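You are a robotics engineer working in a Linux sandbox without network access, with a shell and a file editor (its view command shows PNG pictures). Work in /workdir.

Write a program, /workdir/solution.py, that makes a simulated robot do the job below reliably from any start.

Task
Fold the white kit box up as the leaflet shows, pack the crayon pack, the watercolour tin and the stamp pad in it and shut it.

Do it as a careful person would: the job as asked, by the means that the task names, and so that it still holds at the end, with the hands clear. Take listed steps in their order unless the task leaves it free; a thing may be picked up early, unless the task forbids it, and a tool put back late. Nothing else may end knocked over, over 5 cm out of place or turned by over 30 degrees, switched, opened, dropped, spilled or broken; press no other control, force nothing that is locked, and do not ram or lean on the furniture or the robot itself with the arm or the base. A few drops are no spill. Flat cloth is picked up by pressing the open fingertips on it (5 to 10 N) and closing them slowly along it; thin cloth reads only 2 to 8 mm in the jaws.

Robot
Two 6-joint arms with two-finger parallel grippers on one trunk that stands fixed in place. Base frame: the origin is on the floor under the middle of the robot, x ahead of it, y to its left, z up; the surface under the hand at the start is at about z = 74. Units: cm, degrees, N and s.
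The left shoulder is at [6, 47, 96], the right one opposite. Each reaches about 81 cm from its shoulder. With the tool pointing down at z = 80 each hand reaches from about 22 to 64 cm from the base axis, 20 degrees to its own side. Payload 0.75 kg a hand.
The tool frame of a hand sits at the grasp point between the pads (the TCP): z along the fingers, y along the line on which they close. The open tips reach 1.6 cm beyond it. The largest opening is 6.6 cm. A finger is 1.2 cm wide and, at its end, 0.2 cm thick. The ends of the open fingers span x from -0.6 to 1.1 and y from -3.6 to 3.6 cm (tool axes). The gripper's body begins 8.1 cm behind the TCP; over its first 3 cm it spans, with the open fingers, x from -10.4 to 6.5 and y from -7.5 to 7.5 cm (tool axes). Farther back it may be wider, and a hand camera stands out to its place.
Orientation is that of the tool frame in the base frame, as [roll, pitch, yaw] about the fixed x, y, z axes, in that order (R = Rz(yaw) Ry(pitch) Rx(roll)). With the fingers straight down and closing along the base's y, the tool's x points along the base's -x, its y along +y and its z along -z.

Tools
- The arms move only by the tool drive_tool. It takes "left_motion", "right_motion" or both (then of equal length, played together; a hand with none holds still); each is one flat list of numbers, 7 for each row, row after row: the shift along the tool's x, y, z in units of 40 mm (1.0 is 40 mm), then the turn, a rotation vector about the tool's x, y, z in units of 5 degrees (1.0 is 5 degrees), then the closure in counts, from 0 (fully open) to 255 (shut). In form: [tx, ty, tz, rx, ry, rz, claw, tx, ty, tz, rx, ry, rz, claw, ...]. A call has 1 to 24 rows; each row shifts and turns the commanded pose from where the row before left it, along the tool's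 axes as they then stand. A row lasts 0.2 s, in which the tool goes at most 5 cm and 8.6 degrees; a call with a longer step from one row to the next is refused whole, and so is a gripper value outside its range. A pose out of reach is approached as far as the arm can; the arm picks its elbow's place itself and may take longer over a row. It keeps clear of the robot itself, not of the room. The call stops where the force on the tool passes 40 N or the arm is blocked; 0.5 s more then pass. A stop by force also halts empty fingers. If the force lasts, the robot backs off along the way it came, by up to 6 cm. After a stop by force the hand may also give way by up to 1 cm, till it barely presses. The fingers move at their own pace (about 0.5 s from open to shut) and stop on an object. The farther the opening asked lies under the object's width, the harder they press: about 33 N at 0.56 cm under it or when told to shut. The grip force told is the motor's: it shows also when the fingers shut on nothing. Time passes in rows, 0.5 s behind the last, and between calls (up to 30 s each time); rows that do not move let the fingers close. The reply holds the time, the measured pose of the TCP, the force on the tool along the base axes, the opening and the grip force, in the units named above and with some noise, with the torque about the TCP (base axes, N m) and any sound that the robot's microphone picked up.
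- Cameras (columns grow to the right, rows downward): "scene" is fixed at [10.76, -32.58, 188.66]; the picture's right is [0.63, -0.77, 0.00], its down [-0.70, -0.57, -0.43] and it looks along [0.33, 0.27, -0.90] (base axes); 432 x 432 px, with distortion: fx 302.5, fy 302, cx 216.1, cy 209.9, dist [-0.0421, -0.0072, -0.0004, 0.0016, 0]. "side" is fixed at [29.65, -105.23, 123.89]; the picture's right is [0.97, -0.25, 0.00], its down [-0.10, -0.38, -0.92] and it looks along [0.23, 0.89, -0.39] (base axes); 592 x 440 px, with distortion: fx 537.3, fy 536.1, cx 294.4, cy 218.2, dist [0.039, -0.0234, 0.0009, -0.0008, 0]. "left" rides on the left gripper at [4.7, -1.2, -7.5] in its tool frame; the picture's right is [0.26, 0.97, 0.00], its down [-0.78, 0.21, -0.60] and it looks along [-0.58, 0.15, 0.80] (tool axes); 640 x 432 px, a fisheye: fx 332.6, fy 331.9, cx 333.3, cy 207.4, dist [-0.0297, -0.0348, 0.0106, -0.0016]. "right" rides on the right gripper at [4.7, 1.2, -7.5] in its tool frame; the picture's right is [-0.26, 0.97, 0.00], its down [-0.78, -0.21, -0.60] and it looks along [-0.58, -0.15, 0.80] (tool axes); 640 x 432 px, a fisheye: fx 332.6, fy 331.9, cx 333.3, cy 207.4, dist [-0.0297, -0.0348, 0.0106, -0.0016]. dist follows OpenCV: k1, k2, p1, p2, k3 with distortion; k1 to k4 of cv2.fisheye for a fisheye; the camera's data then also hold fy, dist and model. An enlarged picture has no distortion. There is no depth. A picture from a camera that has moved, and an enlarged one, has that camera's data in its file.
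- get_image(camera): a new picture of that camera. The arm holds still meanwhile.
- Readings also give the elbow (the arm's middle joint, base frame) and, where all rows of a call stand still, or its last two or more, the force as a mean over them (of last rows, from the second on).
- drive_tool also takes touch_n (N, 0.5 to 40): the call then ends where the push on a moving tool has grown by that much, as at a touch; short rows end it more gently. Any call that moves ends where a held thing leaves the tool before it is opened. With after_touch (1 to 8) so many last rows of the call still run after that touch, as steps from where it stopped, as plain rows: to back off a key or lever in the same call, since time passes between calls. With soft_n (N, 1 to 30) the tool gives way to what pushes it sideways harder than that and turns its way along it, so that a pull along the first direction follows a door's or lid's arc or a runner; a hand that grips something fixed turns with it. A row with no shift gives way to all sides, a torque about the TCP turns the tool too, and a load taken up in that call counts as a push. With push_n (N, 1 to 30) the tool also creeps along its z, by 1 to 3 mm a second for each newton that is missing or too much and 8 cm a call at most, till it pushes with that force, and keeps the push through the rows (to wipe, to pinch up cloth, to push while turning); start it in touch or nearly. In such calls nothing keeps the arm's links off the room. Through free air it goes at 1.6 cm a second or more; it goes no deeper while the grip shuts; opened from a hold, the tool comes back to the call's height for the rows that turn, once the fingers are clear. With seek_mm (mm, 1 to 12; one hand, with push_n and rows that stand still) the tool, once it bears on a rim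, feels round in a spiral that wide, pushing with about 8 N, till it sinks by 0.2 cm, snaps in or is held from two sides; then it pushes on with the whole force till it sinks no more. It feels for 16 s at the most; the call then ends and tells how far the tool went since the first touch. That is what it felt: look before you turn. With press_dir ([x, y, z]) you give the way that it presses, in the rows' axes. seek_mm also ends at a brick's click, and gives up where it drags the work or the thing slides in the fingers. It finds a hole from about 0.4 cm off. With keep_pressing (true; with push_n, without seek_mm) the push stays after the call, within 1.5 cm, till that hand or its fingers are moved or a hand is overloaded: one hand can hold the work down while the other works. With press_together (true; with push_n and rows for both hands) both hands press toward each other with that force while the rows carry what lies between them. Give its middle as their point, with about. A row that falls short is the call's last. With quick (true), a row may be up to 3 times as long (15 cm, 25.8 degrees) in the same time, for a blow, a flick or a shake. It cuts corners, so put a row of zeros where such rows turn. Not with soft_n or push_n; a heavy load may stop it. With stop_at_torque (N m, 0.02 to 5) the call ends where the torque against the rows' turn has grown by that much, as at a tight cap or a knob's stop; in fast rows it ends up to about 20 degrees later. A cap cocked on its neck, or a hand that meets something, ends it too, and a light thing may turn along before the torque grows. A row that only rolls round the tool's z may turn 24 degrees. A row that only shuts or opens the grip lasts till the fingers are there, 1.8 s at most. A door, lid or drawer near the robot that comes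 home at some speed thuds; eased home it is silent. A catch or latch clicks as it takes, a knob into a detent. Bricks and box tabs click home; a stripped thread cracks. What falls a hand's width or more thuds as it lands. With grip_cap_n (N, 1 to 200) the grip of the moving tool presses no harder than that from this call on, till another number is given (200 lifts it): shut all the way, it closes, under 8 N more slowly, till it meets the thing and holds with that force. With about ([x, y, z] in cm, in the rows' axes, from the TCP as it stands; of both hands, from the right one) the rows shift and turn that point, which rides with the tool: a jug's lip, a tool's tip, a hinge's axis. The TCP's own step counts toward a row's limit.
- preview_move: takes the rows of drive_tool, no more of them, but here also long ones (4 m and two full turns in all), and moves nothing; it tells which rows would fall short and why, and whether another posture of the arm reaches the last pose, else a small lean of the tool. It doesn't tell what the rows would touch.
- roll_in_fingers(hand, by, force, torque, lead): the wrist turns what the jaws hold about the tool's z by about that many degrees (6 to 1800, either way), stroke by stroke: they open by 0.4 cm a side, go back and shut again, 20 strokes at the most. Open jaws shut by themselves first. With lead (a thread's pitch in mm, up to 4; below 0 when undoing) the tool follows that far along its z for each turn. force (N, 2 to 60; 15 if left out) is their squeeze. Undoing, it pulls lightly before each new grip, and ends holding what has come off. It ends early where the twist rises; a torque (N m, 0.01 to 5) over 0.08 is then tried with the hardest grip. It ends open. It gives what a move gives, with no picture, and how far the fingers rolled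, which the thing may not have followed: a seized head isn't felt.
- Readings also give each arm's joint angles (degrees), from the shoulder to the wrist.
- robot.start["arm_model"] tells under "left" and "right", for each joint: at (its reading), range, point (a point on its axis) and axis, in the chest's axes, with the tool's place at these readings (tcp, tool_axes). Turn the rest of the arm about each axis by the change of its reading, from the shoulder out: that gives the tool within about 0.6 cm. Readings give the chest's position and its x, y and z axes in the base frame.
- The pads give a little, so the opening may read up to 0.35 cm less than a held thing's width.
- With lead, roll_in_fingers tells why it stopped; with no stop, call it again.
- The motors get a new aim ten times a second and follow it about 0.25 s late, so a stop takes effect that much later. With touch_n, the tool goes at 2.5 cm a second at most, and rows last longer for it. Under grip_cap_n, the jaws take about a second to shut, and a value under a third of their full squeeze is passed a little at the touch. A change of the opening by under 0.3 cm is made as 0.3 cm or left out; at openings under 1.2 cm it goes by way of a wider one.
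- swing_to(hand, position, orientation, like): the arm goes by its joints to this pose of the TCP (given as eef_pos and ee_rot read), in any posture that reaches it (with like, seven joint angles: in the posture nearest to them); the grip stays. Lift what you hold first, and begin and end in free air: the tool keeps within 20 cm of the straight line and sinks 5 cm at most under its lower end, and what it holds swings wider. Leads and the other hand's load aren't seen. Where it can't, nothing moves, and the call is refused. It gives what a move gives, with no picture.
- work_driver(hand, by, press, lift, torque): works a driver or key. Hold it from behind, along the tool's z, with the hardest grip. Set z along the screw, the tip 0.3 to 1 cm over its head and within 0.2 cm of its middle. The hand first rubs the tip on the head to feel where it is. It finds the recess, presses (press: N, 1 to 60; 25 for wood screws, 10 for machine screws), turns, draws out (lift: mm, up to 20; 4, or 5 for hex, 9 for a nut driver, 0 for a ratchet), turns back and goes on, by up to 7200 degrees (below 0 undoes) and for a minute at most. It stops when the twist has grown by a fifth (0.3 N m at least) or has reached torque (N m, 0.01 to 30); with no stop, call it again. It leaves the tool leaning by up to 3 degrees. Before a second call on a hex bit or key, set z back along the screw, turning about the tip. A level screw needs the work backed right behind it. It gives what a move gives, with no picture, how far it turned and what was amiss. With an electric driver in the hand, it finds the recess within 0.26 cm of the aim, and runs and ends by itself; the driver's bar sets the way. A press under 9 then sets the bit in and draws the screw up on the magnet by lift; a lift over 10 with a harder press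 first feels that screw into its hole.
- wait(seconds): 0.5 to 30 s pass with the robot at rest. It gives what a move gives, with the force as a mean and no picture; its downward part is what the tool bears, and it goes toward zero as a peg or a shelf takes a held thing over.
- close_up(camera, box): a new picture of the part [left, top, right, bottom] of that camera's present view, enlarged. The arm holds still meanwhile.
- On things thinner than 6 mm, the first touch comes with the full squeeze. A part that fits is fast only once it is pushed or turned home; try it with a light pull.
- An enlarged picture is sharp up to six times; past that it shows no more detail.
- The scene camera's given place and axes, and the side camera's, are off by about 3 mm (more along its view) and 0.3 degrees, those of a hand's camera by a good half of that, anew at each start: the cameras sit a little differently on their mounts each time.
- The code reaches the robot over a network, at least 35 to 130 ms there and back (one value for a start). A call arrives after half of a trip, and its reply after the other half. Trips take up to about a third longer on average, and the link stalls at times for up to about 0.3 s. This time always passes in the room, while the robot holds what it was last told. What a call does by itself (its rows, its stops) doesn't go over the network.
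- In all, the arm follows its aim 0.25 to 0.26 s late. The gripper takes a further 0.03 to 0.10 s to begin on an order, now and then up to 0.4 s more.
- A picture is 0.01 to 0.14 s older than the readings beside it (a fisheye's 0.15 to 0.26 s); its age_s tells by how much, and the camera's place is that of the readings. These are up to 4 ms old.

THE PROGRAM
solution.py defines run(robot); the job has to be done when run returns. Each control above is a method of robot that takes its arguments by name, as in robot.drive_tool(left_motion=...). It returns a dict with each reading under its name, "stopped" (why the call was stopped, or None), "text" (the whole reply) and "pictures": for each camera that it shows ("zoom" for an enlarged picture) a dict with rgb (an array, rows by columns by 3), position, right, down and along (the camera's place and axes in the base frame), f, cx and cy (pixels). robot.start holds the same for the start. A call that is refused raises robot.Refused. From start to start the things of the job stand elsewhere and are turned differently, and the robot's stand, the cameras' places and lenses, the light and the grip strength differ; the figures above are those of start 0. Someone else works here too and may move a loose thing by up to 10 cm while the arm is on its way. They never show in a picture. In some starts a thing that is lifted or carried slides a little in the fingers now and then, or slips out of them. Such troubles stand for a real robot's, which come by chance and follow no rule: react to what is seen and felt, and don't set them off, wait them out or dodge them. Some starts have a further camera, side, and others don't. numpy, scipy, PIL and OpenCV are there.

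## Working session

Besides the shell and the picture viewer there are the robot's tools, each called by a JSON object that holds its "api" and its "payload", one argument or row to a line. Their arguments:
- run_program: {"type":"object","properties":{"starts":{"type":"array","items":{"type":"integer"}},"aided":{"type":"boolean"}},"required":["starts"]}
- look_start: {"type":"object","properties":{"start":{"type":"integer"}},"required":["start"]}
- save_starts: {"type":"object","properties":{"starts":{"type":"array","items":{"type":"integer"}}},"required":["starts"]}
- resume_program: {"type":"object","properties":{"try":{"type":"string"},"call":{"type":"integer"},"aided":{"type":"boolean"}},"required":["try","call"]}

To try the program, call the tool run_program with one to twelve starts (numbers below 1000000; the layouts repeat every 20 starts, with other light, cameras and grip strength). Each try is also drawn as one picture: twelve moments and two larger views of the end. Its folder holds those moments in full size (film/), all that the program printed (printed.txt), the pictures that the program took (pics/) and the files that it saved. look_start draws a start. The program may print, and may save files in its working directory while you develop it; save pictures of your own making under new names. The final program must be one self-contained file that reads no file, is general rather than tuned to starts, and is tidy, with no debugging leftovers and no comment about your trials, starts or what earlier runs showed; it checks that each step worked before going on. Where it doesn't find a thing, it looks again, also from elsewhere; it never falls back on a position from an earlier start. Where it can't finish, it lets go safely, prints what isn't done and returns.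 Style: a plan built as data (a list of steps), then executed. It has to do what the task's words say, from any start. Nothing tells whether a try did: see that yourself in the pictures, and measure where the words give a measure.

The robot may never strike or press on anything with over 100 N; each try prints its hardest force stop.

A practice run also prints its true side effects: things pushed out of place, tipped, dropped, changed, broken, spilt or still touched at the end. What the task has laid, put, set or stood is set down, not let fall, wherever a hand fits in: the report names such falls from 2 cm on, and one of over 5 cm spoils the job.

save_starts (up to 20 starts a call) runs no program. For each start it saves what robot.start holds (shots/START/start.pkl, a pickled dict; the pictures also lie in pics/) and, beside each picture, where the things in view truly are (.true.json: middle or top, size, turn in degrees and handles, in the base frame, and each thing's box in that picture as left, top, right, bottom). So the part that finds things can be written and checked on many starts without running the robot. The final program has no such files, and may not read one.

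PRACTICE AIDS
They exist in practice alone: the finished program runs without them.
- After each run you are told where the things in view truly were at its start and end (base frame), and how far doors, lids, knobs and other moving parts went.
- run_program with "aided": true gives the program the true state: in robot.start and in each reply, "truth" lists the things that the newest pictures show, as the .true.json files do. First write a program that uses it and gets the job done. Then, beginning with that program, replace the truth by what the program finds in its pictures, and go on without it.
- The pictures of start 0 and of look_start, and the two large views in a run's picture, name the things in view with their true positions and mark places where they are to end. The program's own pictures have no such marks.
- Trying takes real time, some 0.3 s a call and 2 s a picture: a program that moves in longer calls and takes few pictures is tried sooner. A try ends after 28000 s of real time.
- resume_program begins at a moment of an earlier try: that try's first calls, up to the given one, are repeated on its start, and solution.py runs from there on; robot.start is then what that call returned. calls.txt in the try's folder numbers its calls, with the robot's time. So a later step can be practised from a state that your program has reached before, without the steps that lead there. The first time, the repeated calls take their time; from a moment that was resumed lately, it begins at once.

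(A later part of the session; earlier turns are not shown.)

{"api": "run_program", "payload": {
  "starts": [33,13,3,21,10],
  "aided": true
}}

```text
start 33: the program ran to its end; ended at 72 s after 72 calls; force stops 0; side effects: none; picture: runs/099_start33/film.png
truly, at the start (base frame, cm): white kit box middle [39.9, -0.3, 74.1], turned -152.0 degrees; crayon pack middle [37.3, 30.4, 75.4], turned -79.0 degrees; white kit box inside top [40.0, -0.5, 74.3], turned -152.0 degrees; watercolour tin middle [46.4, 31.6, 75.4], turned -84.0 degrees; stamp pad middle [55.5, 32.9, 75.5], turned -78.0 degrees; white kit box right side middle [29.2, -5.9, 74.1], turned to 0.0 degrees (shut 90.0, open 0.0); goods board middle [46.4, 31.6, 74.3], turned -82.0 degrees; white kit box right front ear middle [24.2, 3.6, 74.1], turned to -0.0 degrees (shut 90.0, open 0.0); white kit box inner wall middle [32.1, 14.5, 74.1], turned to -0.0 degrees (shut 90.0, open 0.0); white kit box right back ear middle [34.3, -15.4, 74.1], turned to 0.0 degrees (shut 90.0, open 0.0); white kit box front wall middle [34.8, 9.3, 74.1], turned to -0.0 degrees (shut 90.0, open 0.0); white kit box wall top middle [33.4, 11.9, 74.1], turned to -0.0 degrees (shut 90.0, open 0.0); white kit box back wall middle [45.0, -9.9, 74.1], turned to -0.0 degrees (shut 90.0, open 0.0); white kit box left front ear middle [45.5, 14.8, 74.1], turned to -0.0 degrees (shut 90.0, open 0.0); white kit box right lid wing middle [40.2, -24.4, 74.1], turned to 0.0 degrees (shut 90.0, open 0.0); white kit box left side middle [50.6, 5.3, 74.1], turned to 0.0 degrees (shut 90.0, open 0.0)
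truly, at the end (base frame, cm): white kit box middle [40.0, -2.6, 74.2], turned -171.0 degrees; crayon pack middle [37.3, 30.4, 75.4], turned -79.0 degrees; white kit box inside top [40.1, -2.7, 74.3], turned -171.0 degrees; watercolour tin middle [46.4, 31.6, 75.4], turned -84.0 degrees; stamp pad middle [55.5, 32.9, 75.5], turned -78.0 degrees; white kit box inner wall middle [37.6, 12.8, 76.4], turned to 54.7 degrees (shut 90.0, open 0.0); white kit box wall top middle [37.8, 11.1, 74.2], turned to 2.8 degrees (shut 90.0, open 0.0); white kit box front wall middle [38.3, 8.1, 74.2], turned to -0.0 degrees (shut 90.0, open 0.0); white kit box right front ear middle [26.4, 6.1, 74.2], turned to 0.1 degrees (shut 90.0, open 0.0); white kit box left front ear middle [50.2, 10.0, 74.2], turned to 0.1 degrees (shut 90.0, open 0.0); white kit box right side middle [28.1, -4.5, 74.2], turned to 1.3 degrees (shut 90.0, open 0.0); goods board middle [46.4, 31.6, 74.3], turned -82.0 degrees; white kit box left side middle [51.9, -0.7, 74.2], turned to 0.0 degrees (shut 90.0, open 0.0); white kit box right lid wing middle [32.6, -25.5, 74.2], turned to 1.4 degrees (shut 90.0, open 0.0); white kit box back wall middle [41.7, -13.3, 74.2], turned to -0.0 degrees (shut 90.0, open 0.0); white kit box lid flap middle [44.9, -33.2, 74.2], turned to 1.3 degrees (shut 90.0, open 0.0)
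truly, parts that move: white kit box right side turns from 90 (shut) to 0 (open) degrees: 0 at the start, 0 to 1.3 on the way, 1.3 at the end; white kit box right front ear turns from 90 (shut) to 0 (open) degrees: -0 at the start, -0 to 0.1 on the way, 0.1 at the end; white kit box inner wall turns from 90 (shut) to 0 (open) degrees: -0 at the start, -0 to 98.5 on the way, 54.7 at the end; white kit box right back ear turns from 90 (shut) to 0 (open) degrees: 0 at the start, 0 to 5.1 on the way, 1.3 at the end; white kit box front wall turns from 90 (shut) to 0 (open) degrees: -0 at the start, -0 to 9.6 on the way, -0 at the end; white kit box wall top turns from 90 (shut) to 0 (open) degrees: -0 at the start, -0.3 to 12.9 on the way, 2.8 at the end; white kit box back wall turns from 90 (shut) to 0 (open) degrees: -0 at the start, -0.1 to 3.5 on the way, -0 at the end; white kit box left front ear turns from 90 (shut) to 0 (open) degrees: -0 at the start, -0 to 0.1 on the way, 0.1 at the end

start 13: the program ran to its end; ended at 78 s after 84 calls; force stops 0; side effects: none; picture: runs/099_start13/film.png
truly, at the start (base frame, cm): white kit box middle [39.9, -0.3, 74.1], turned -152.0 degrees; crayon pack middle [37.3, 30.4, 75.4], turned -79.0 degrees; white kit box inside top [40.0, -0.5, 74.3], turned -152.0 degrees; watercolour tin middle [46.4, 31.6, 75.4], turned -84.0 degrees; stamp pad middle [55.5, 32.9, 75.5], turned -78.0 degrees; white kit box right side middle [29.2, -5.9, 74.1], turned to 0.0 degrees (shut 90.0, open 0.0); white kit box back wall middle [45.0, -9.9, 74.1], turned to -0.0 degrees (shut 90.0, open 0.0); white kit box front wall middle [34.8, 9.3, 74.1], turned to -0.0 degrees (shut 90.0, open 0.0); white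 kit box right back ear middle [34.3, -15.4, 74.1], turned to 0.0 degrees (shut 90.0, open 0.0); white kit box right front ear middle [24.2, 3.6, 74.1], turned to -0.0 degrees (shut 90.0, open 0.0); white kit box wall top middle [33.4, 11.9, 74.1], turned to -0.0 degrees (shut 90.0, open 0.0); white kit box left side middle [50.6, 5.3, 74.1], turned to 0.0 degrees (shut 90.0, open 0.0); white kit box inner wall middle [32.1, 14.5, 74.1], turned to -0.0 degrees (shut 90.0, open 0.0); white kit box left back ear middle [55.6, -4.2, 74.1], turned to 0.0 degrees (shut 90.0, open 0.0); white kit box left front ear middle [45.5, 14.8, 74.1], turned to -0.0 degrees (shut 90.0, open 0.0); white kit box lid middle [49.8, -19.0, 74.1], turned to -0.0 degrees (shut 90.0, open 0.0)
truly, at the end (base frame, cm): white kit box middle [40.0, -2.4, 74.2], turned -171.0 degrees; crayon pack middle [37.3, 30.4, 75.4], turned -79.0 degrees; white kit box inside top [40.1, -2.6, 74.3], turned -171.0 degrees; watercolour tin middle [46.4, 31.6, 75.4], turned -84.0 degrees; stamp pad middle [55.5, 32.9, 75.5], turned -78.0 degrees; white kit box inner wall middle [37.6, 13.0, 76.4], turned to 54.4 degrees (shut 90.0, open 0.0); white kit box wall top middle [37.9, 11.2, 74.2], turned to 2.8 degrees (shut 90.0, open 0.0); white kit box front wall middle [38.3, 8.3, 74.2], turned to 0.4 degrees (shut 90.0, open 0.0); white kit box right front ear middle [26.4, 6.3, 74.2], turned to 0.0 degrees (shut 90.0, open 0.0); white kit box left front ear middle [50.2, 10.1, 74.2], turned to 0.0 degrees (shut 90.0, open 0.0); white kit box right side middle [28.1, -4.3, 74.2], turned to 1.3 degrees (shut 90.0, open 0.0); goods board middle [46.4, 31.6, 74.3], turned -82.0 degrees; white kit box left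 side middle [52.0, -0.5, 74.2], turned to 0.0 degrees (shut 90.0, open 0.0); white kit box right lid wing middle [32.6, -25.3, 74.2], turned to 1.4 degrees (shut 90.0, open 0.0); white kit box back wall middle [41.8, -13.1, 74.2], turned to 0.0 degrees (shut 90.0, open 0.0); white kit box right back ear middle [29.9, -14.9, 74.3], turned to 1.3 degrees (shut 90.0, open 0.0)
truly, parts that move: white kit box right side turns from 90 (shut) to 0 (open) degrees: 0 at the start, 0 to 1.3 on the way, 1.3 at the end; white kit box back wall turns from 90 (shut) to 0 (open) degrees: -0 at the start, -0 to 2.9 on the way, 0 at the end; white kit box front wall turns from 90 (shut) to 0 (open) degrees: -0 at the start, -0 to 10.6 on the way, 0.4 at the end; white kit box right back ear turns from 90 (shut) to 0 (open) degrees: 0 at the start, 0 to 4.7 on the way, 1.3 at the end; white kit box right front ear turns from 90 (shut) to 0 (open) degrees: -0 at the start, -0 to -0 on the way, 0 at the end; white kit box wall top turns from 90 (shut) to 0 (open) degrees: -0 at the start, -0.4 to 13.6 on the way, 2.8 at the end; white kit box left side turns from 90 (shut) to 0 (open) degrees: 0 at the start, 0 to 0 on the way, 0 at the end; white kit box inner wall turns from 90 (shut) to 0 (open) degrees: -0 at the start, -0 to 97.9 on the way, 54.4 at the end

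start 3: the program ran to its end; ended at 60 s after 60 calls; force stops 0; side effects: none; picture: runs/099_start3/film.png
truly, at the start (base frame, cm): white kit box middle [42.9, -4.2, 74.1], turned -157.0 degrees; crayon pack middle [36.9, 34.0, 75.4], turned -85.0 degrees; white kit box inside top [43.0, -4.3, 74.3], turned -157.0 degrees; watercolour tin middle [46.1, 34.2, 75.4], turned -90.0 degrees; stamp pad middle [55.3, 34.5, 75.5], turned -84.0 degrees; white kit box right front ear middle [27.7, 1.0, 74.1], turned to -0.0 degrees (shut 90.0, open 0.0); white kit box right side middle [31.8, -8.9, 74.1], turned to 0.0 degrees (shut 90.0, open 0.0); white kit box front wall middle [38.7, 5.8, 74.1], turned to -0.0 degrees (shut 90.0, open 0.0); white kit box wall top middle [37.6, 8.5, 74.1], turned to -0.0 degrees (shut 90.0, open 0.0); white kit box inner wall middle [36.4, 11.2, 74.1], turned to -0.0 degrees (shut 90.0, open 0.0); white kit box right back ear middle [36.0, -18.8, 74.1], turned to 0.0 degrees (shut 90.0, open 0.0); goods board middle [46.1, 34.2, 74.3], turned -88.0 degrees; white kit box back wall middle [47.1, -14.2, 74.1], turned to -0.0 degrees (shut 90.0, open 0.0); white kit box left front ear middle [49.9, 10.4, 74.1], turned to -0.0 degrees (shut 90.0, open 0.0); white kit box left side middle [54.1, 0.5, 74.1], turned to 0.0 degrees (shut 90.0, open 0.0); white kit box right lid wing middle [41.1, -28.2, 74.1], turned to 0.0 degrees (shut 90.0, open 0.0)
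truly, at the end (base frame, cm): white kit box middle [39.7, -1.7, 74.2], turned -171.0 degrees; crayon pack middle [36.9, 34.0, 75.4], turned -85.0 degrees; white kit box inside top [39.7, -1.9, 74.3], turned -171.0 degrees; watercolour tin middle [46.1, 34.2, 75.4], turned -90.0 degrees; stamp pad middle [55.3, 34.5, 75.5], turned -84.0 degrees; white kit box inner wall middle [37.2, 13.5, 76.4], turned to 57.3 degrees (shut 90.0, open 0.0); white kit box wall top middle [37.5, 11.9, 74.2], turned to 2.0 degrees (shut 90.0, open 0.0); white kit box front wall middle [38.0, 8.9, 74.2], turned to -0.1 degrees (shut 90.0, open 0.0); white kit box right front ear middle [26.1, 7.0, 74.2], turned to 0.0 degrees (shut 90.0, open 0.0); white kit box left front ear middle [49.9, 10.8, 74.2], turned to -0.0 degrees (shut 90.0, open 0.0); white kit box right side middle [27.8, -3.6, 74.2], turned to 1.3 degrees (shut 90.0, open 0.0); goods board middle [46.1, 34.2, 74.3], turned -88.0 degrees; white kit box left side middle [51.6, 0.2, 74.2], turned to -0.0 degrees (shut 90.0, open 0.0); white kit box right lid wing middle [32.2, -24.7, 74.2], turned to 1.4 degrees (shut 90.0, open 0.0); white kit box back wall middle [41.4, -12.4, 74.2], turned to 0.0 degrees (shut 90.0, open 0.0); white kit box right back ear middle [29.5, -14.3, 74.3], turned to 1.3 degrees (shut 90.0, open 0.0)
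truly, parts that move: white kit box right front ear turns from 90 (shut) to 0 (open) degrees: -0 at the start, -0 to -0 on the way, 0 at the end; white kit box right side turns from 90 (shut) to 0 (open) degrees: 0 at the start, 0 to 1.3 on the way, 1.3 at the end; white kit box front wall turns from 90 (shut) to 0 (open) degrees: -0 at the start, -0.1 to 10.5 on the way, -0.1 at the end; white kit box wall top turns from 90 (shut) to 0 (open) degrees: -0 at the start, -0.2 to 12.7 on the way, 2 at the end; white kit box inner wall turns from 90 (shut) to 0 (open) degrees: -0 at the start, -0 to 103 on the way, 57.3 at the end; white kit box right back ear turns from 90 (shut) to 0 (open) degrees: 0 at the start, 0 to 5.1 on the way, 1.3 at the end; white kit box back wall turns from 90 (shut) to 0 (open) degrees: -0 at the start, -0.1 to 3.1 on the way, 0 at the end; white kit box left front ear turns from 90 (shut) to 0 (open) degrees: -0 at the start, -0 to -0 on the way, -0 at the end

start 21: the program ran to its end; ended at 77 s after 75 calls; force stops 0; side effects: none; picture: runs/099_start21/film.png
truly, at the start (base frame, cm): white kit box middle [45.2, -5.1, 74.1], turned 179.0 degrees; crayon pack middle [36.2, 35.4, 75.4], turned -98.0 degrees; white kit box inside top [45.2, -5.3, 74.3], turned 179.0 degrees; watercolour tin middle [45.2, 33.6, 75.4], turned -103.0 degrees; stamp pad middle [54.2, 31.8, 75.5], turned -97.0 degrees; white kit box right side middle [33.2, -4.9, 74.1], turned to 0.0 degrees (shut 90.0, open 0.0); white kit box right front ear middle [33.4, 5.8, 74.1], turned to -0.0 degrees (shut 90.0, open 0.0); white kit box right back ear middle [33.0, -15.7, 74.1], turned to 0.0 degrees (shut 90.0, open 0.0); white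 kit box front wall middle [45.4, 5.7, 74.1], turned to -0.0 degrees (shut 90.0, open 0.0); white kit box back wall middle [45.1, -16.0, 74.1], turned to -0.0 degrees (shut 90.0, open 0.0); white kit box wall top middle [45.5, 8.7, 74.1], turned to -0.0 degrees (shut 90.0, open 0.0); white kit box inner wall middle [45.5, 11.6, 74.1], turned to -0.0 degrees (shut 90.0, open 0.0); white kit box right lid wing middle [33.9, -26.4, 74.1], turned to 0.0 degrees (shut 90.0, open 0.0); goods board middle [45.2, 33.6, 74.3], turned -101.0 degrees; white kit box lid middle [44.9, -26.3, 74.1], turned to -0.0 degrees (shut 90.0, open 0.0); white kit box left side middle [57.3, -5.3, 74.1], turned to 0.0 degrees (shut 90.0, open 0.0)
truly, at the end (base frame, cm): white kit box middle [38.7, -2.1, 74.2], turned -172.0 degrees; crayon pack middle [36.2, 35.4, 75.4], turned -98.0 degrees; white kit box inside top [38.8, -2.3, 74.3], turned -172.0 degrees; watercolour tin middle [45.2, 33.6, 75.4], turned -103.0 degrees; stamp pad middle [54.2, 31.8, 75.5], turned -97.0 degrees; white kit box inner wall middle [36.7, 13.2, 76.4], turned to 56.2 degrees (shut 90.0, open 0.0); white kit box wall top middle [36.9, 11.6, 74.2], turned to 3.4 degrees (shut 90.0, open 0.0); white kit box front wall middle [37.3, 8.6, 74.2], turned to -0.0 degrees (shut 90.0, open 0.0); white kit box right front ear middle [25.4, 6.9, 74.2], turned to 0.0 degrees (shut 90.0, open 0.0); white kit box left front ear middle [49.3, 10.1, 74.2], turned to 0.1 degrees (shut 90.0, open 0.0); white kit box right side middle [26.8, -3.7, 74.2], turned to 1.2 degrees (shut 90.0, open 0.0); goods board middle [45.2, 33.6, 74.3], turned -101.0 degrees; white kit box left side middle [50.7, -0.5, 74.2], turned to -0.0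 degrees (shut 90.0, open 0.0); white kit box right lid wing middle [30.7, -24.8, 74.2], turned to 1.1 degrees (shut 90.0, open 0.0); white kit box back wall middle [40.2, -12.9, 74.2], turned to -0.0 degrees (shut 90.0, open 0.0); white kit box lid flap middle [42.8, -32.8, 74.2], turned to 0.4 degrees (shut 90.0, open 0.0)
truly, parts that move: white kit box right side turns from 90 (shut) to 0 (open) degrees: 0 at the start, -0.9 to 1.3 on the way, 1.2 at the end; white kit box right front ear turns from 90 (shut) to 0 (open) degrees: -0 at the start, -9.6 to -0 on the way, 0 at the end; white kit box right back ear turns from 90 (shut) to 0 (open) degrees: 0 at the start, 0 to 3.9 on the way, 1.2 at the end; white kit box front wall turns from 90 (shut) to 0 (open) degrees: -0 at the start, -0.3 to 9 on the way, -0 at the end; white kit box back wall turns from 90 (shut) to 0 (open) degrees: -0 at the start, -0.2 to 3 on the way, -0 at the end; white kit box wall top turns from 90 (shut) to 0 (open) degrees: -0 at the start, -0.2 to 14.1 on the way, 3.4 at the end; white kit box inner wall turns from 90 (shut) to 0 (open) degrees: -0 at the start, -0 to 100.5 on the way, 56.2 at the end; white kit box right lid wing turns from 90 (shut) to 0 (open) degrees: 0 at the start, 0 to 1.1 on the way, 1.1 at the end

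start 10: the program ran to its end; ended at 88 s after 91 calls; force stops 0; side effects: none; picture: runs/099_start10/film.png
truly, at the start (base frame, cm): white kit box middle [44.8, -3.3, 74.1], turned 151.0 degrees; crayon pack middle [32.3, 32.9, 75.4], turned -85.0 degrees; white kit box inside top [44.8, -3.4, 74.3], turned 151.0 degrees; watercolour tin middle [41.5, 33.2, 75.4], turned -90.0 degrees; stamp pad middle [50.7, 33.6, 75.5], turned -84.0 degrees; white kit box right back ear middle [29.1, -6.8, 74.1], turned to 0.0 degrees (shut 90.0, open 0.0); white kit box right side middle [34.3, 2.6, 74.1], turned to 0.0 degrees (shut 90.0, open 0.0); white kit box right lid wing middle [24.8, -16.7, 74.1], turned to 0.0 degrees (shut 90.0, open 0.0); white kit box back wall middle [39.6, -12.8, 74.1], turned to -0.0 degrees (shut 90.0, open 0.0); white kit box right front ear middle [39.6, 12.0, 74.1], turned to -0.0 degrees (shut 90.0, open 0.0); goods board middle [41.5, 33.2, 74.3], turned -88.0 degrees; white kit box lid middle [34.5, -21.7, 74.1], turned to 0.0 degrees (shut 90.0, open 0.0); white kit box front wall middle [50.1, 6.2, 74.1], turned to -0.0 degrees (shut 90.0, open 0.0); white kit box wall top middle [51.6, 8.8, 74.1], turned to -0.0 degrees (shut 90.0, open 0.0); white kit box left back ear middle [50.1, -18.6, 74.1], turned to 0.0 degrees (shut 90.0, open 0.0); white kit box inner wall middle [53.0, 11.3, 74.1], turned to -0.0 degrees (shut 90.0, open 0.0)
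truly, at the end (base frame, cm): white kit box middle [39.4, -1.7, 74.2], turned -170.0 degrees; crayon pack middle [32.3, 32.9, 75.4], turned -85.0 degrees; white kit box inside top [39.4, -1.9, 74.3], turned -170.0 degrees; watercolour tin middle [41.5, 33.2, 75.4], turned -90.0 degrees; stamp pad middle [50.7, 33.6, 75.5], turned -84.0 degrees; white kit box inner wall middle [36.7, 13.6, 76.4], turned to 57.0 degrees (shut 90.0, open 0.0); white kit box wall top middle [37.0, 11.9, 74.2], turned to 2.6 degrees (shut 90.0, open 0.0); white kit box front wall middle [37.5, 9.0, 74.2], turned to -0.1 degrees (shut 90.0, open 0.0); white kit box right front ear middle [25.7, 6.9, 74.2], turned to 0.0 degrees (shut 90.0, open 0.0); white kit box left front ear middle [49.4, 11.0, 74.2], turned to 0.0 degrees (shut 90.0, open 0.0); goods board middle [41.5, 33.2, 74.3], turned -88.0 degrees; white kit box right side middle [27.5, -3.7, 74.2], turned to 1.3 degrees (shut 90.0, open 0.0); white kit box left side middle [51.3, 0.4, 74.2], turned to 0.0 degrees (shut 90.0, open 0.0); white kit box right lid wing middle [32.2, -24.7, 74.2], turned to 1.4 degrees (shut 90.0, open 0.0); white kit box back wall middle [41.2, -12.4, 74.2], turned to 0.0 degrees (shut 90.0, open 0.0); white kit box right back ear middle [29.3, -14.3, 74.3], turned to 1.2 degrees (shut 90.0, open 0.0)
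truly, parts that move: white kit box right back ear turns from 90 (shut) to 0 (open) degrees: 0 at the start, 0 to 5 on the way, 1.2 at the end; white kit box right side turns from 90 (shut) to 0 (open) degrees: 0 at the start, 0 to 1.4 on the way, 1.3 at the end; white kit box right lid wing turns from 90 (shut) to 0 (open) degrees: 0 at the start, 0 to 2.1 on the way, 1.4 at the end; white kit box back wall turns from 90 (shut) to 0 (open) degrees: -0 at the start, -0.1 to 3.2 on the way, 0 at the end; white kit box right front ear turns from 90 (shut) to 0 (open) degrees: -0 at the start, -0 to 0.1 on the way, 0 at the end; white kit box lid turns from 90 (shut) to 0 (open) degrees: 0 at the start, 0 to 6.8 on the way, 4 at the end; white kit box front wall turns from 90 (shut) to 0 (open) degrees: -0 at the start, -0.1 to 9.4 on the way, -0.1 at the end; white kit box wall top turns from 90 (shut) to 0 (open) degrees: -0 at the start, -0.1 to 12.7 on the way, 2.6 at the end
```

```bash
cd /workdir && for s in 33 13 3 21 10; do grep "make_handle\|TXT\|^crease\|END" runs/099_start$s/out.txt | cut -c1-230; echo; done
```

```text
[48] 42s make_handle: [36.8 -4.4 74.2] th 26 up [0. 0.]  | R [ -0.  -27.7   0.3] e[-0.   0.1 -0. ] F[ 0  0 17] w0.0
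[52] 45s make_handle: [36.8 -4.4 74.2] th 26 up [0. 0.]  | R [ -0.  -27.7   0.3] e[-0.   0.1 -0. ] F[ 0 -1 19] w0.0
[63] 59s make_handle: [35.2 -5.4 76.7] th 22 up [6. 7.] front=10 top=12 inner=13 back=4 lid=2 NBE=5 | L [-7.3 15.4  1.9] e[ 0.4 -0.2  0.5] F[ 1 -2  0] w0.19
END [39.2 -2.2 74.1] th 9 up [0. 0.] front=4 top=4 inner=47 near=2 NW=2 real 126

[60] 48s make_handle: [36.5 -4.  74.2] th 26 up [0. 0.]  | R [ -2.7 -27.2   0.4] e[-0.1  0.1 -0.1] F[ 2 -1 17] w0.0
[64] 51s make_handle: [36.5 -4.  74.2] th 26 up [0. 0.]  | R [ -2.7 -27.2   0.3] e[-0.1  0.1 -0.1] F[ 3 -2 20] w0.0
[75] 65s make_handle: [35.4 -4.8 76.6] th 23 up [7. 5.] front=11 top=13 inner=14 back=3 NBE=5 | L [-7.5 15.7  2.5] e[ 0.2 -0.3  0.5] F[ 2 -3 -2] w0.2
END [39.4 -2.3 74.1] th 9 up [ 0. -0.] top=4 inner=51 NW=2 real 141

[36] 31s make_handle: [36.7 -3.6 74.2] th 25 up [0. 0.]  | R [ -2.6 -27.3   0.1] e[-0.1 -0.  -0. ] F[ 6 -1 16] w0.0
[40] 34s make_handle: [36.7 -3.6 74.2] th 25 up [0. 0.]  | R [ -2.6 -27.3   0.1] e[-0.1 -0.  -0. ] F[ 6 -2 18] w0.0
[51] 48s make_handle: [35.6 -4.2 76.8] th 23 up [7. 6.] front=10 top=12 inner=13 back=3 NBE=5 | L [-7.3 15.5  2.4] e[ 0.3 -0.1  0.6] F[ 0 -2  1] w0.19
END [39.1 -2.1 74.1] th 9 up [ 0. -0.] top=4 inner=53 NW=2 real 98

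[51] 46s make_handle: [35.8 -3.8 74.2] th 25 up [0. 0.]  | R [  0.3 -27.8   0.7] e[ 0.1 -0.4  0. ] F[ 3 -3 17] w0.0
[55] 50s make_handle: [35.8 -3.8 74.2] th 25 up [-0.  0.]  | R [  0.3 -27.7   0.7] e[ 0.1 -0.4  0. ] F[ 2 -3 18] w0.0
[66] 64s make_handle: [34.7 -4.4 76.5] th 24 up [4. 7.] front=9 top=10 inner=10 back=3 lid=3 NBE=4 | L [-7.2 15.7  1.9] e[ 0.4 -0.1  0.4] F[ 1 -2 -1] w0.47
END [38.9 -2.2 74.1] th 7 up [ 0. -0.] top=4 inner=54 real 131

[67] 58s make_handle: [36.3 -3.7 74.2] th 25 up [0. 0.]  | R [ -2.4 -21.   -0.1] e[-0.1  0.  -0. ] F[ 3  1 26] w0.0
[71] 61s make_handle: [36.3 -3.7 74.2] th 25 up [0. 0.]  | R [ -2.4 -21.   -0. ] e[-0.1  0.  -0. ] F[ 3  1 22] w0.0
[82] 75s make_handle: [35.2 -4.5 76.8] th 21 up [6. 7.] front=9 top=11 inner=14 back=3 lid=2 NBE=5 NW=2 | L [-7.4 15.3  2.2] e[ 0.5 -0.3  0.7] F[ 0 -1  1] w0.19
END [39.1 -2.  74.1] th 10 up [-0. -0.] top=4 inner=55 near=2 NW=2 real 150
```

```bash
cd /workdir; python3 -c "import pyflakes" 2>&1; python3 - <<'E'
import ast,re,collections
src=''.join(open(f'src/{f}.py').read() for f in 'a_geometry b_box c_vision d_arms e_steps f_plan'.split())
t=ast.parse(src)
loads=collections.Counter(n.id for n in ast.walk(t) if isinstance(n,ast.Name) and isinstance(n.ctx,ast.Load))
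attrs=collections.Counter(n.attr for n in ast.walk(t) if isinstance(n,ast.Attribute) and isinstance(n.ctx,ast.Load))
for n in t.body:
    if isinstance(n,(ast.FunctionDef,ast.ClassDef)) and not loads[n.name]: print('unused',n.name)
    if isinstance(n,ast.Assign):
        for x in ast.walk(ast.Tuple(n.targets,ast.Load())):
            if isinstance(x,ast.Name) and not loads[x.id]: print('unused const',x.id)
    if isinstance(n,ast.ClassDef):
        for m in n.body:
            if isinstance(m,ast.FunctionDef) and not m.name.startswith('__') and not attrs[m.name]: print('unused method',n.name,m.name)
for n in ast.walk(t):
    if isinstance(n,ast.Attribute) and isinstance(n.ctx,ast.Store) and not attrs[n.attr]: print('unused attr',n.attr)
    if isinstance(n,ast.FunctionDef):
        L={x.id for x in ast.walk(n) if isinstance(x,ast.Name) and isinstance(x.ctx,ast.Load)}
        S={x.id for x in ast.walk(n) if isinstance(x,ast.Name) and isinstance(x.ctx,ast.Store)}|{a.arg for a in n.args.args}
        for v in S-L-{'_','self'}: print('unused local',n.name,v)
print(max(len(l) for l in src.split('\n')), sum(len(l)>120 for l in src.split('\n')))
print(re.findall(r'.*points\([^)]+\).*',src)[:30])
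E
```

```text
Traceback (most recent call last):
  File "<string>", line 1, in <module>
    import pyflakes
ModuleNotFoundError: No module named 'pyflakes'
unused const BACK_EARS
unused run
unused attr last
unused attr last
136 28
['def hand_points(hand, pose, parts=WHOLE_HAND):', 'def forearm_points(hand, pose):', '        gaps.append(hand_gap(hand, poses[hand], hand_points(other, poses[other])))', '        gaps.append(hand_gap(hand, poses[hand], forearm_points(other, poses[other])) - 3.0)', '    def points(self, names=None):', '        ease = min(ease, *(room_gap(hand_points(hand, pose), zones) / 1.5 for pose in way),', '                   *(hand_points(hand, pose, BODY_ONLY)[:, 2].min() - TABLE for pose in way),', '        points = hand_points(hand, pose)']
```

```bash
cd /workdir; cat build.sh; wc -l src/*; cat dev/hook.py
```

```text
#!/bin/bash
# ./build.sh                 final program
# ./build.sh MODE [pics=1] [last=N] [resume=RUN:MARK] [extra=FILE]   with the development hook (MODE truth|vision)
cd /workdir; cat src/a_geometry.py src/b_box.py src/c_vision.py src/d_arms.py src/e_steps.py src/f_plan.py > solution.py
[ -z "$1" ] && exit
mode=$1; shift; pics=0; last=99; resume=; extra=
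for a in "$@"; do eval "$a"; done
cat dev/hook.py >> solution.py
echo "MODE, PICTURES, LAST, RESUME = '$mode', $pics, $last, None" >> solution.py
if [ -n "$resume" ]; then r=$(ls -d /workdir/runs/${resume%%:*}* | head -1); k=${resume##*:}; [[ $k =~ ^[0-9]+$ ]] || k="'$k'"
  echo "RESUME = ('$r', $k)" >> solution.py; python3 -c "import pickle;print('$(basename $r)', 'call', pickle.load(open('$r/marks.pkl','rb'))[$k]['n'])"; fi
[ -n "$extra" ] && cat $extra >> solution.py
true
  222 src/a_geometry.py
  185 src/b_box.py
  416 src/c_vision.py
  285 src/d_arms.py
  775 src/e_steps.py
  126 src/f_plan.py
 2009 total


# ================================================================ development hook
import sys, pickle, traceback, os, time
np.set_printoptions(suppress=True, linewidth=200, precision=2)
TRUTH = {'right side': ('near', (-12.06, 0), (-9.4, 0)), 'left side': ('far', (12.06, 0), (9.4, 0)),
         'right front ear': ('near front ear', (-12.05, 10.76), (-12.12, 7.82)), 'right back ear': ('near back ear', (-12.05, -10.76), (-12.12, -7.82)),
         'left front ear': ('far front ear', (12.05, 10.76), (12.12, 7.82)), 'left back ear': ('far back ear', (12.05, -10.76), (12.12, -7.82)),
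         'front wall': ('front', (0, 10.82), (0, 8.15)), 'wall top': ('top', (0, 13.8), (0, 13.46)), 'inner wall': ('inner', (0, 16.74), (0, 14.12)),
         'back wall': ('back', (0, -10.82), (0, -8.15)), 'lid': ('lid', (0, -21.14), (0, -13.47)),
         'right lid wing': ('near wing', (-11, -21.47), (-8.95, -21.15)), 'left lid wing': ('far wing', (11, -21.47), (8.95, -21.15))}
SHORT = {n: ''.join(w[0] for w in n.split()).upper() if ' ' in n else n for n in CREASES}


def from_truth(truth, fresh, expected=None):
    a = {**(expected.angles if expected else {}), **{(TRUTH[n][0] if n in TRUTH else 'flap'): t['now'] for n, t in truth.items() if 'now' in t and n in fresh}}
    m = Box([0, 0, 0], np.eye(3), a); A = []; B = []
    def chain(k): return k == 'base' or (any(TRUTH.get(n, [0])[0] == k for n in fresh) and chain(BLANK.panels[k].parent))
    for n in fresh:
        t = truth[n]
        if n == 'white kit box' and 'centre' in t and t.get('size', [0, 0, 0])[2] < 0.5: A.append(np.zeros(3)); B.append(t['centre'])
        if n in TRUTH:
            k, ce, pv = TRUTH[n]
            if chain(BLANK.panels[k].parent) and 'pivot' in t: A.append(m.point(k, *pv)); B.append(t['pivot'])
            if chain(k) and 'centre' in t: A.append(m.point(k, *ce)); B.append(t['centre'])
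    if len(A) < 3: return None
    A = np.array(A); B = np.array(B, float)
    R = Rotation.align_vectors(B - B.mean(0), A - A.mean(0))[0].as_matrix()
    return Box(B.mean(0) - R @ A.mean(0), R, a)


def brief(b, o=None):
    return (f"{np.round(b.middle, 1)} th {b.heading:.0f} up {np.round(np.degrees(np.arcsin(b.axes[2, :2])))} "
            + ' '.join(f'{SHORT[k]}={v:.0f}' for k, v in b.angles.items() if abs(v - (o.angles[k] if o else 0)) > 1.9))


class Spy:
    """counts calls and gathers the truth"""
    def __init__(s, robot):
        s.robot, s.start, s.Refused = robot, robot.start, robot.Refused
        s.n, s.truth, s.fresh, s.shots, s.t = 0, {}, [], [], 0
    def __getattr__(s, tool):
        def call(**k):
            try: r = getattr(s.robot, tool)(**k)
            except s.Refused as e: print('  REFUSED', tool, str(e)[:200]); raise
            s.n += 1; s.t = r.get('t', s.t)
            if tool in ('get_image', 'close_up'):
                p = dict(next(iter(r['pictures'].values()))); name = f"v{s.n:04d}_{k['camera']}.png"
                if PICTURES: cv2.imwrite(name, p['rgb'][..., ::-1])
                p['rgb'] = name; s.shots.append((k['camera'], p, k.get('box')))
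                for t in r.get('truth') or []:
                    n = t['name'].replace('white kit box ', ''); s.truth[n] = t
                    if n not in s.fresh: s.fresh.append(n)
            else:
                s.fresh, s.shots = [], []
                extra = [l for l in r['text'].split('\n') if not re.match(r'(t:|left_|right_|chest|left joints|right joints|stops so far|$)', l)]
                if extra: print(f'  [{s.n}] TXT', ' | '.join(extra)[:200])
            return r
        return call


def hands_line(job, box):
    out = ''
    for h in HANDS:
        r = job.arms.reached(h)
        if hand_gap(h, r, box.points()) < 1.5:
            out += f" | {h[0].upper()} {np.round(box.local(r.tip), 1)} e{np.round(box.axes.T @ (r.tip - job.arms.pose(h).tip), 1)} F{np.round(box.axes.T @ job.arms.readings[h + '_force']).astype(int)} w{job.arms.width(h)}"
    return out


LOG = []
_see = Job.see


def shoot(job, box, hands):
    for cam in ('scene', 'side'):
        c = job.arms.robot.cams.get(cam)
        if c is None: continue
        P = box.points() if box else np.array([[25, -40, 74], [65, 20, 74], [25, 40, 74], [65, -40, 74.]])
        d = P - c['position']; q = np.c_[d @ c['right'], d @ c['down']] / (d @ c['along'])[:, None] * c['f'] + [c['cx'], c['cy']]
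        m = 5 * c['f'] / (d @ c['along']).mean(); H, W = c['rgb'].shape[:2]
        lo, hi = np.clip(q.min(0) - m, 0, [W, H]), np.clip(q.max(0) + m, 0, [W, H])
        job.arms.robot.close_up(camera=cam, box=[int(x) for x in (*lo, *hi)])
    for h in hands: job.arms.robot.get_image(camera=h)


def entry(job, **more):
    spy = job.arms.robot
    LOG.append(dict(n=spy.n, step=STATE['step'], shots=list(spy.shots), truth=dict(spy.truth), fresh=list(spy.fresh), joints={h: job.arms.read_joints(h) for h in HANDS},
                    error={h: job.arms.arm[h].error.copy() for h in HANDS}, grips=[tuple(g) for g in job.grips.values()],
                    readings={k: v for k, v in job.arms.readings.items() if k not in ('pictures', 'truth', 'arm_model')}, **more))
    spy.shots = []


plain = lambda b: b and (b.middle, b.axes, b.angles)
SHOWN = [None]


def dev_see(job, expected=None, hands=(), lost=False):
    spy = job.arms.robot; expected = expected or job.box
    if type(spy.robot).__name__ == 'Fake':
        job.box = spy.robot.see(expected, lost, job); return job.box
    failure, before = None, freeze({k: v for k, v in vars(job.eyes).items() if k in ('errors', 'covariance', 'box', 'white')})
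    try: _see(job, expected, hands, lost)
    except Setback as e: failure = e
    true = from_truth(spy.truth, spy.fresh, job.box) if spy.truth else None
    if MODE == 'truth' and true: job.box, failure = true, None
    caller = sys._getframe(1).f_code.co_name; shown = true or job.box; F = job.eyes.last[0]
    line = f'[{spy.n}] {spy.t:.0f}s {caller}: {brief(shown, SHOWN[0])}{hands_line(job, job.box)}'
    if true:
        bad = {SHORT[k]: round(job.box.angles[k] - v) for k, v in true.angles.items() if abs(job.box.angles[k] - v) > 6}
        off, turn = job.box.middle - true.middle, angle_between(job.box.axes, true.axes)
        if bad or np.linalg.norm(off) > 0.9 or turn > 3: line += f" ## off {np.round(off, 1)} {turn:.0f}d {' '.join(f'{k}{v:+d}' for k, v in bad.items())}"
    if failure or F.found.sum() < 0.72 * F.seen.sum(): line += f" ## {'LOST' if failure else 'weak'} {F.found.sum():.0f}/{F.seen.sum():.0f}"
    print(line, flush=True); SHOWN[0] = shown
    entry(job, caller=caller, hands=list(hands), lost=lost, true=plain(true), expected=plain(expected), found=plain(job.box), eyes=before)
    if failure: raise failure
    return job.box


_find = Job.find


def goods_truth(goods, t):
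    return block(goods).placed(*t['centre'][:2], t['yaw'], t['centre'][2] - goods.size[2] / 2 - TABLE - CARD / 2)


def dev_find(job, goods, expected=None, spread=GOODS_SPREAD):
    spy = job.arms.robot
    if type(spy.robot).__name__ == 'Fake':
        job.lying[goods] = expected or goods_truth(goods, spy.robot.truth[goods.name]); return job.lying[goods]
    failure, before = None, freeze({k: v for k, v in vars(job.eyes).items() if k in ('errors', 'covariance', 'box', 'white')})
    try: _find(job, goods, expected, spread)
    except Setback as e: failure = e
    t = spy.truth.get(goods.name); true = t and goods_truth(goods, t); F = job.eyes.last[0]; got = F.state
    print(f'[{spy.n}] {spy.t:.0f}s {goods.name}: {np.round(got.middle, 1)} {got.heading:.0f} in box {np.round(job.box.local(got.middle), 1)} {F.found.sum():.0f}/{F.seen.sum():.0f} views {len(spy.shots)}', 'LOST' if failure else '',
          f'tilt {t["tilt"]} fresh {goods.name in spy.fresh} off {np.round(got.middle - true.middle, 1)} {wrap(2 * (got.heading - true.heading)) / 2:.0f}' if t else '', f'w{job.arms.width(LEFT)}', flush=True)
    entry(job, caller='find', goods=goods.name, hands=[LEFT], spread=spread, true=plain(job.box), expected=plain(expected), found=plain(got), eyes=before)
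    if failure: raise failure
    return job.lying[goods]


Job.see, Job.find = dev_see, dev_find
STATE = {'step': 0}


def freeze(x):
    if isinstance(x, Box): return ('Box', x.middle, x.axes, x.angles, next((tuple(g) for g in (TIN, CRAYONS, PAD) if block(g).shape is x.shape), None))
    if isinstance(x, (Pose, Grip)): return (type(x).__name__, *x)
    if isinstance(x, dict): return {(('Goods', *k) if isinstance(k, Goods) else k): freeze(v) for k, v in x.items()}
    return x.copy() if isinstance(x, np.ndarray) else x


def thaw(x):
    if isinstance(x, tuple) and x and isinstance(x[0], str):
        if x[0] == 'Box': return Box(*x[1:4], block(Goods(*x[4])).shape if x[4] else BLANK)
        if x[0] in ('Pose', 'Goods', 'Grip'): return globals()[x[0]](*x[1:])
    if isinstance(x, dict): return {thaw(k): thaw(v) for k, v in x.items()}
    return x


def mark(job, key):
    spy = job.arms.robot
    MARKS[key] = pickle.loads(pickle.dumps(dict(n=spy.n, truth=spy.truth, cams=spy.cams, arm={h: freeze(vars(a)) for h, a in job.arms.arm.items()}, clicks=job.arms.clicks,
                      readings={k: v for k, v in job.arms.readings.items() if k not in ('pictures', 'truth')},
                      job=freeze({k: v for k, v in vars(job).items() if k not in ('arms', 'eyes')}), eyes=freeze({k: v for k, v in vars(job.eyes).items() if k not in ('arms', 'last', 'fixed')}))))
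    print(f'== mark {key} call {spy.n} t {spy.t:.0f}', flush=True)


MARKS = {}


def where():
    tb = sys.exc_info()[2]
    while tb.tb_next: tb = tb.tb_next
    L = tb.tb_frame.f_locals
    print('   ', {k: (np.round(v[-1]) if k == 'q' and v is not None and np.ndim(v) == 2 else v) for k, v in L.items() if k in ('q', 'joints', 'hand', 'needed')}, L['best'][0] if 'best' in L else '')


def run(robot):
    old = sys.stdout; sys.stdout = open('out.txt', 'w'); spy = Spy(robot); t0 = time.time()
    try:
        first = 0
        if RESUME and (robot.start['t'] > 0 or type(robot).__name__ == 'Fake'):
            MARKS.update(pickle.load(open(RESUME[0] + '/marks.pkl', 'rb'))); s = MARKS[RESUME[1]]
            spy.start = {**s['readings'], 'pictures': s['cams']}; job = Job(spy)
            spy.n, spy.truth, spy.cams, job.arms.clicks = s['n'], s['truth'], s['cams'], s['clicks']
            for h in HANDS: vars(job.arms.arm[h]).update(thaw(s['arm'][h]))
            vars(job).update(thaw(s['job'])); vars(job.eyes).update(thaw(s['eyes']))
            for k in [k for k, v in MARKS.items() if v['n'] > s['n']]: del MARKS[k]
            first = RESUME[1] if isinstance(RESUME[1], int) else len(PLAN)
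        else:
            spy.cams = {k: v for k, v in robot.start['pictures'].items() if k in ('scene', 'side')}
            job = Job(spy); start(job)
        for number in range(first, min(len(PLAN), LAST)):
            STATE['step'] = number; mark(job, number); print('==', PLAN[number].name)
            if not carry_out(job, PLAN[number]):
                print('NOT DONE', PLAN[number].name); break
        else:
            if first < min(len(PLAN), LAST): mark(job, min(len(PLAN), LAST))
            if 'extra' in globals(): extra(job)
        print('END', brief(job.box), 'real', round(time.time() - t0))
    except Exception:
        traceback.print_exc(file=sys.stdout, limit=-4); where()
    finally:
        pickle.dump(MARKS, open('marks.pkl', 'wb')); pickle.dump(LOG, open('log.pkl', 'wb'))
        sys.stdout.close(); sys.stdout = old
```

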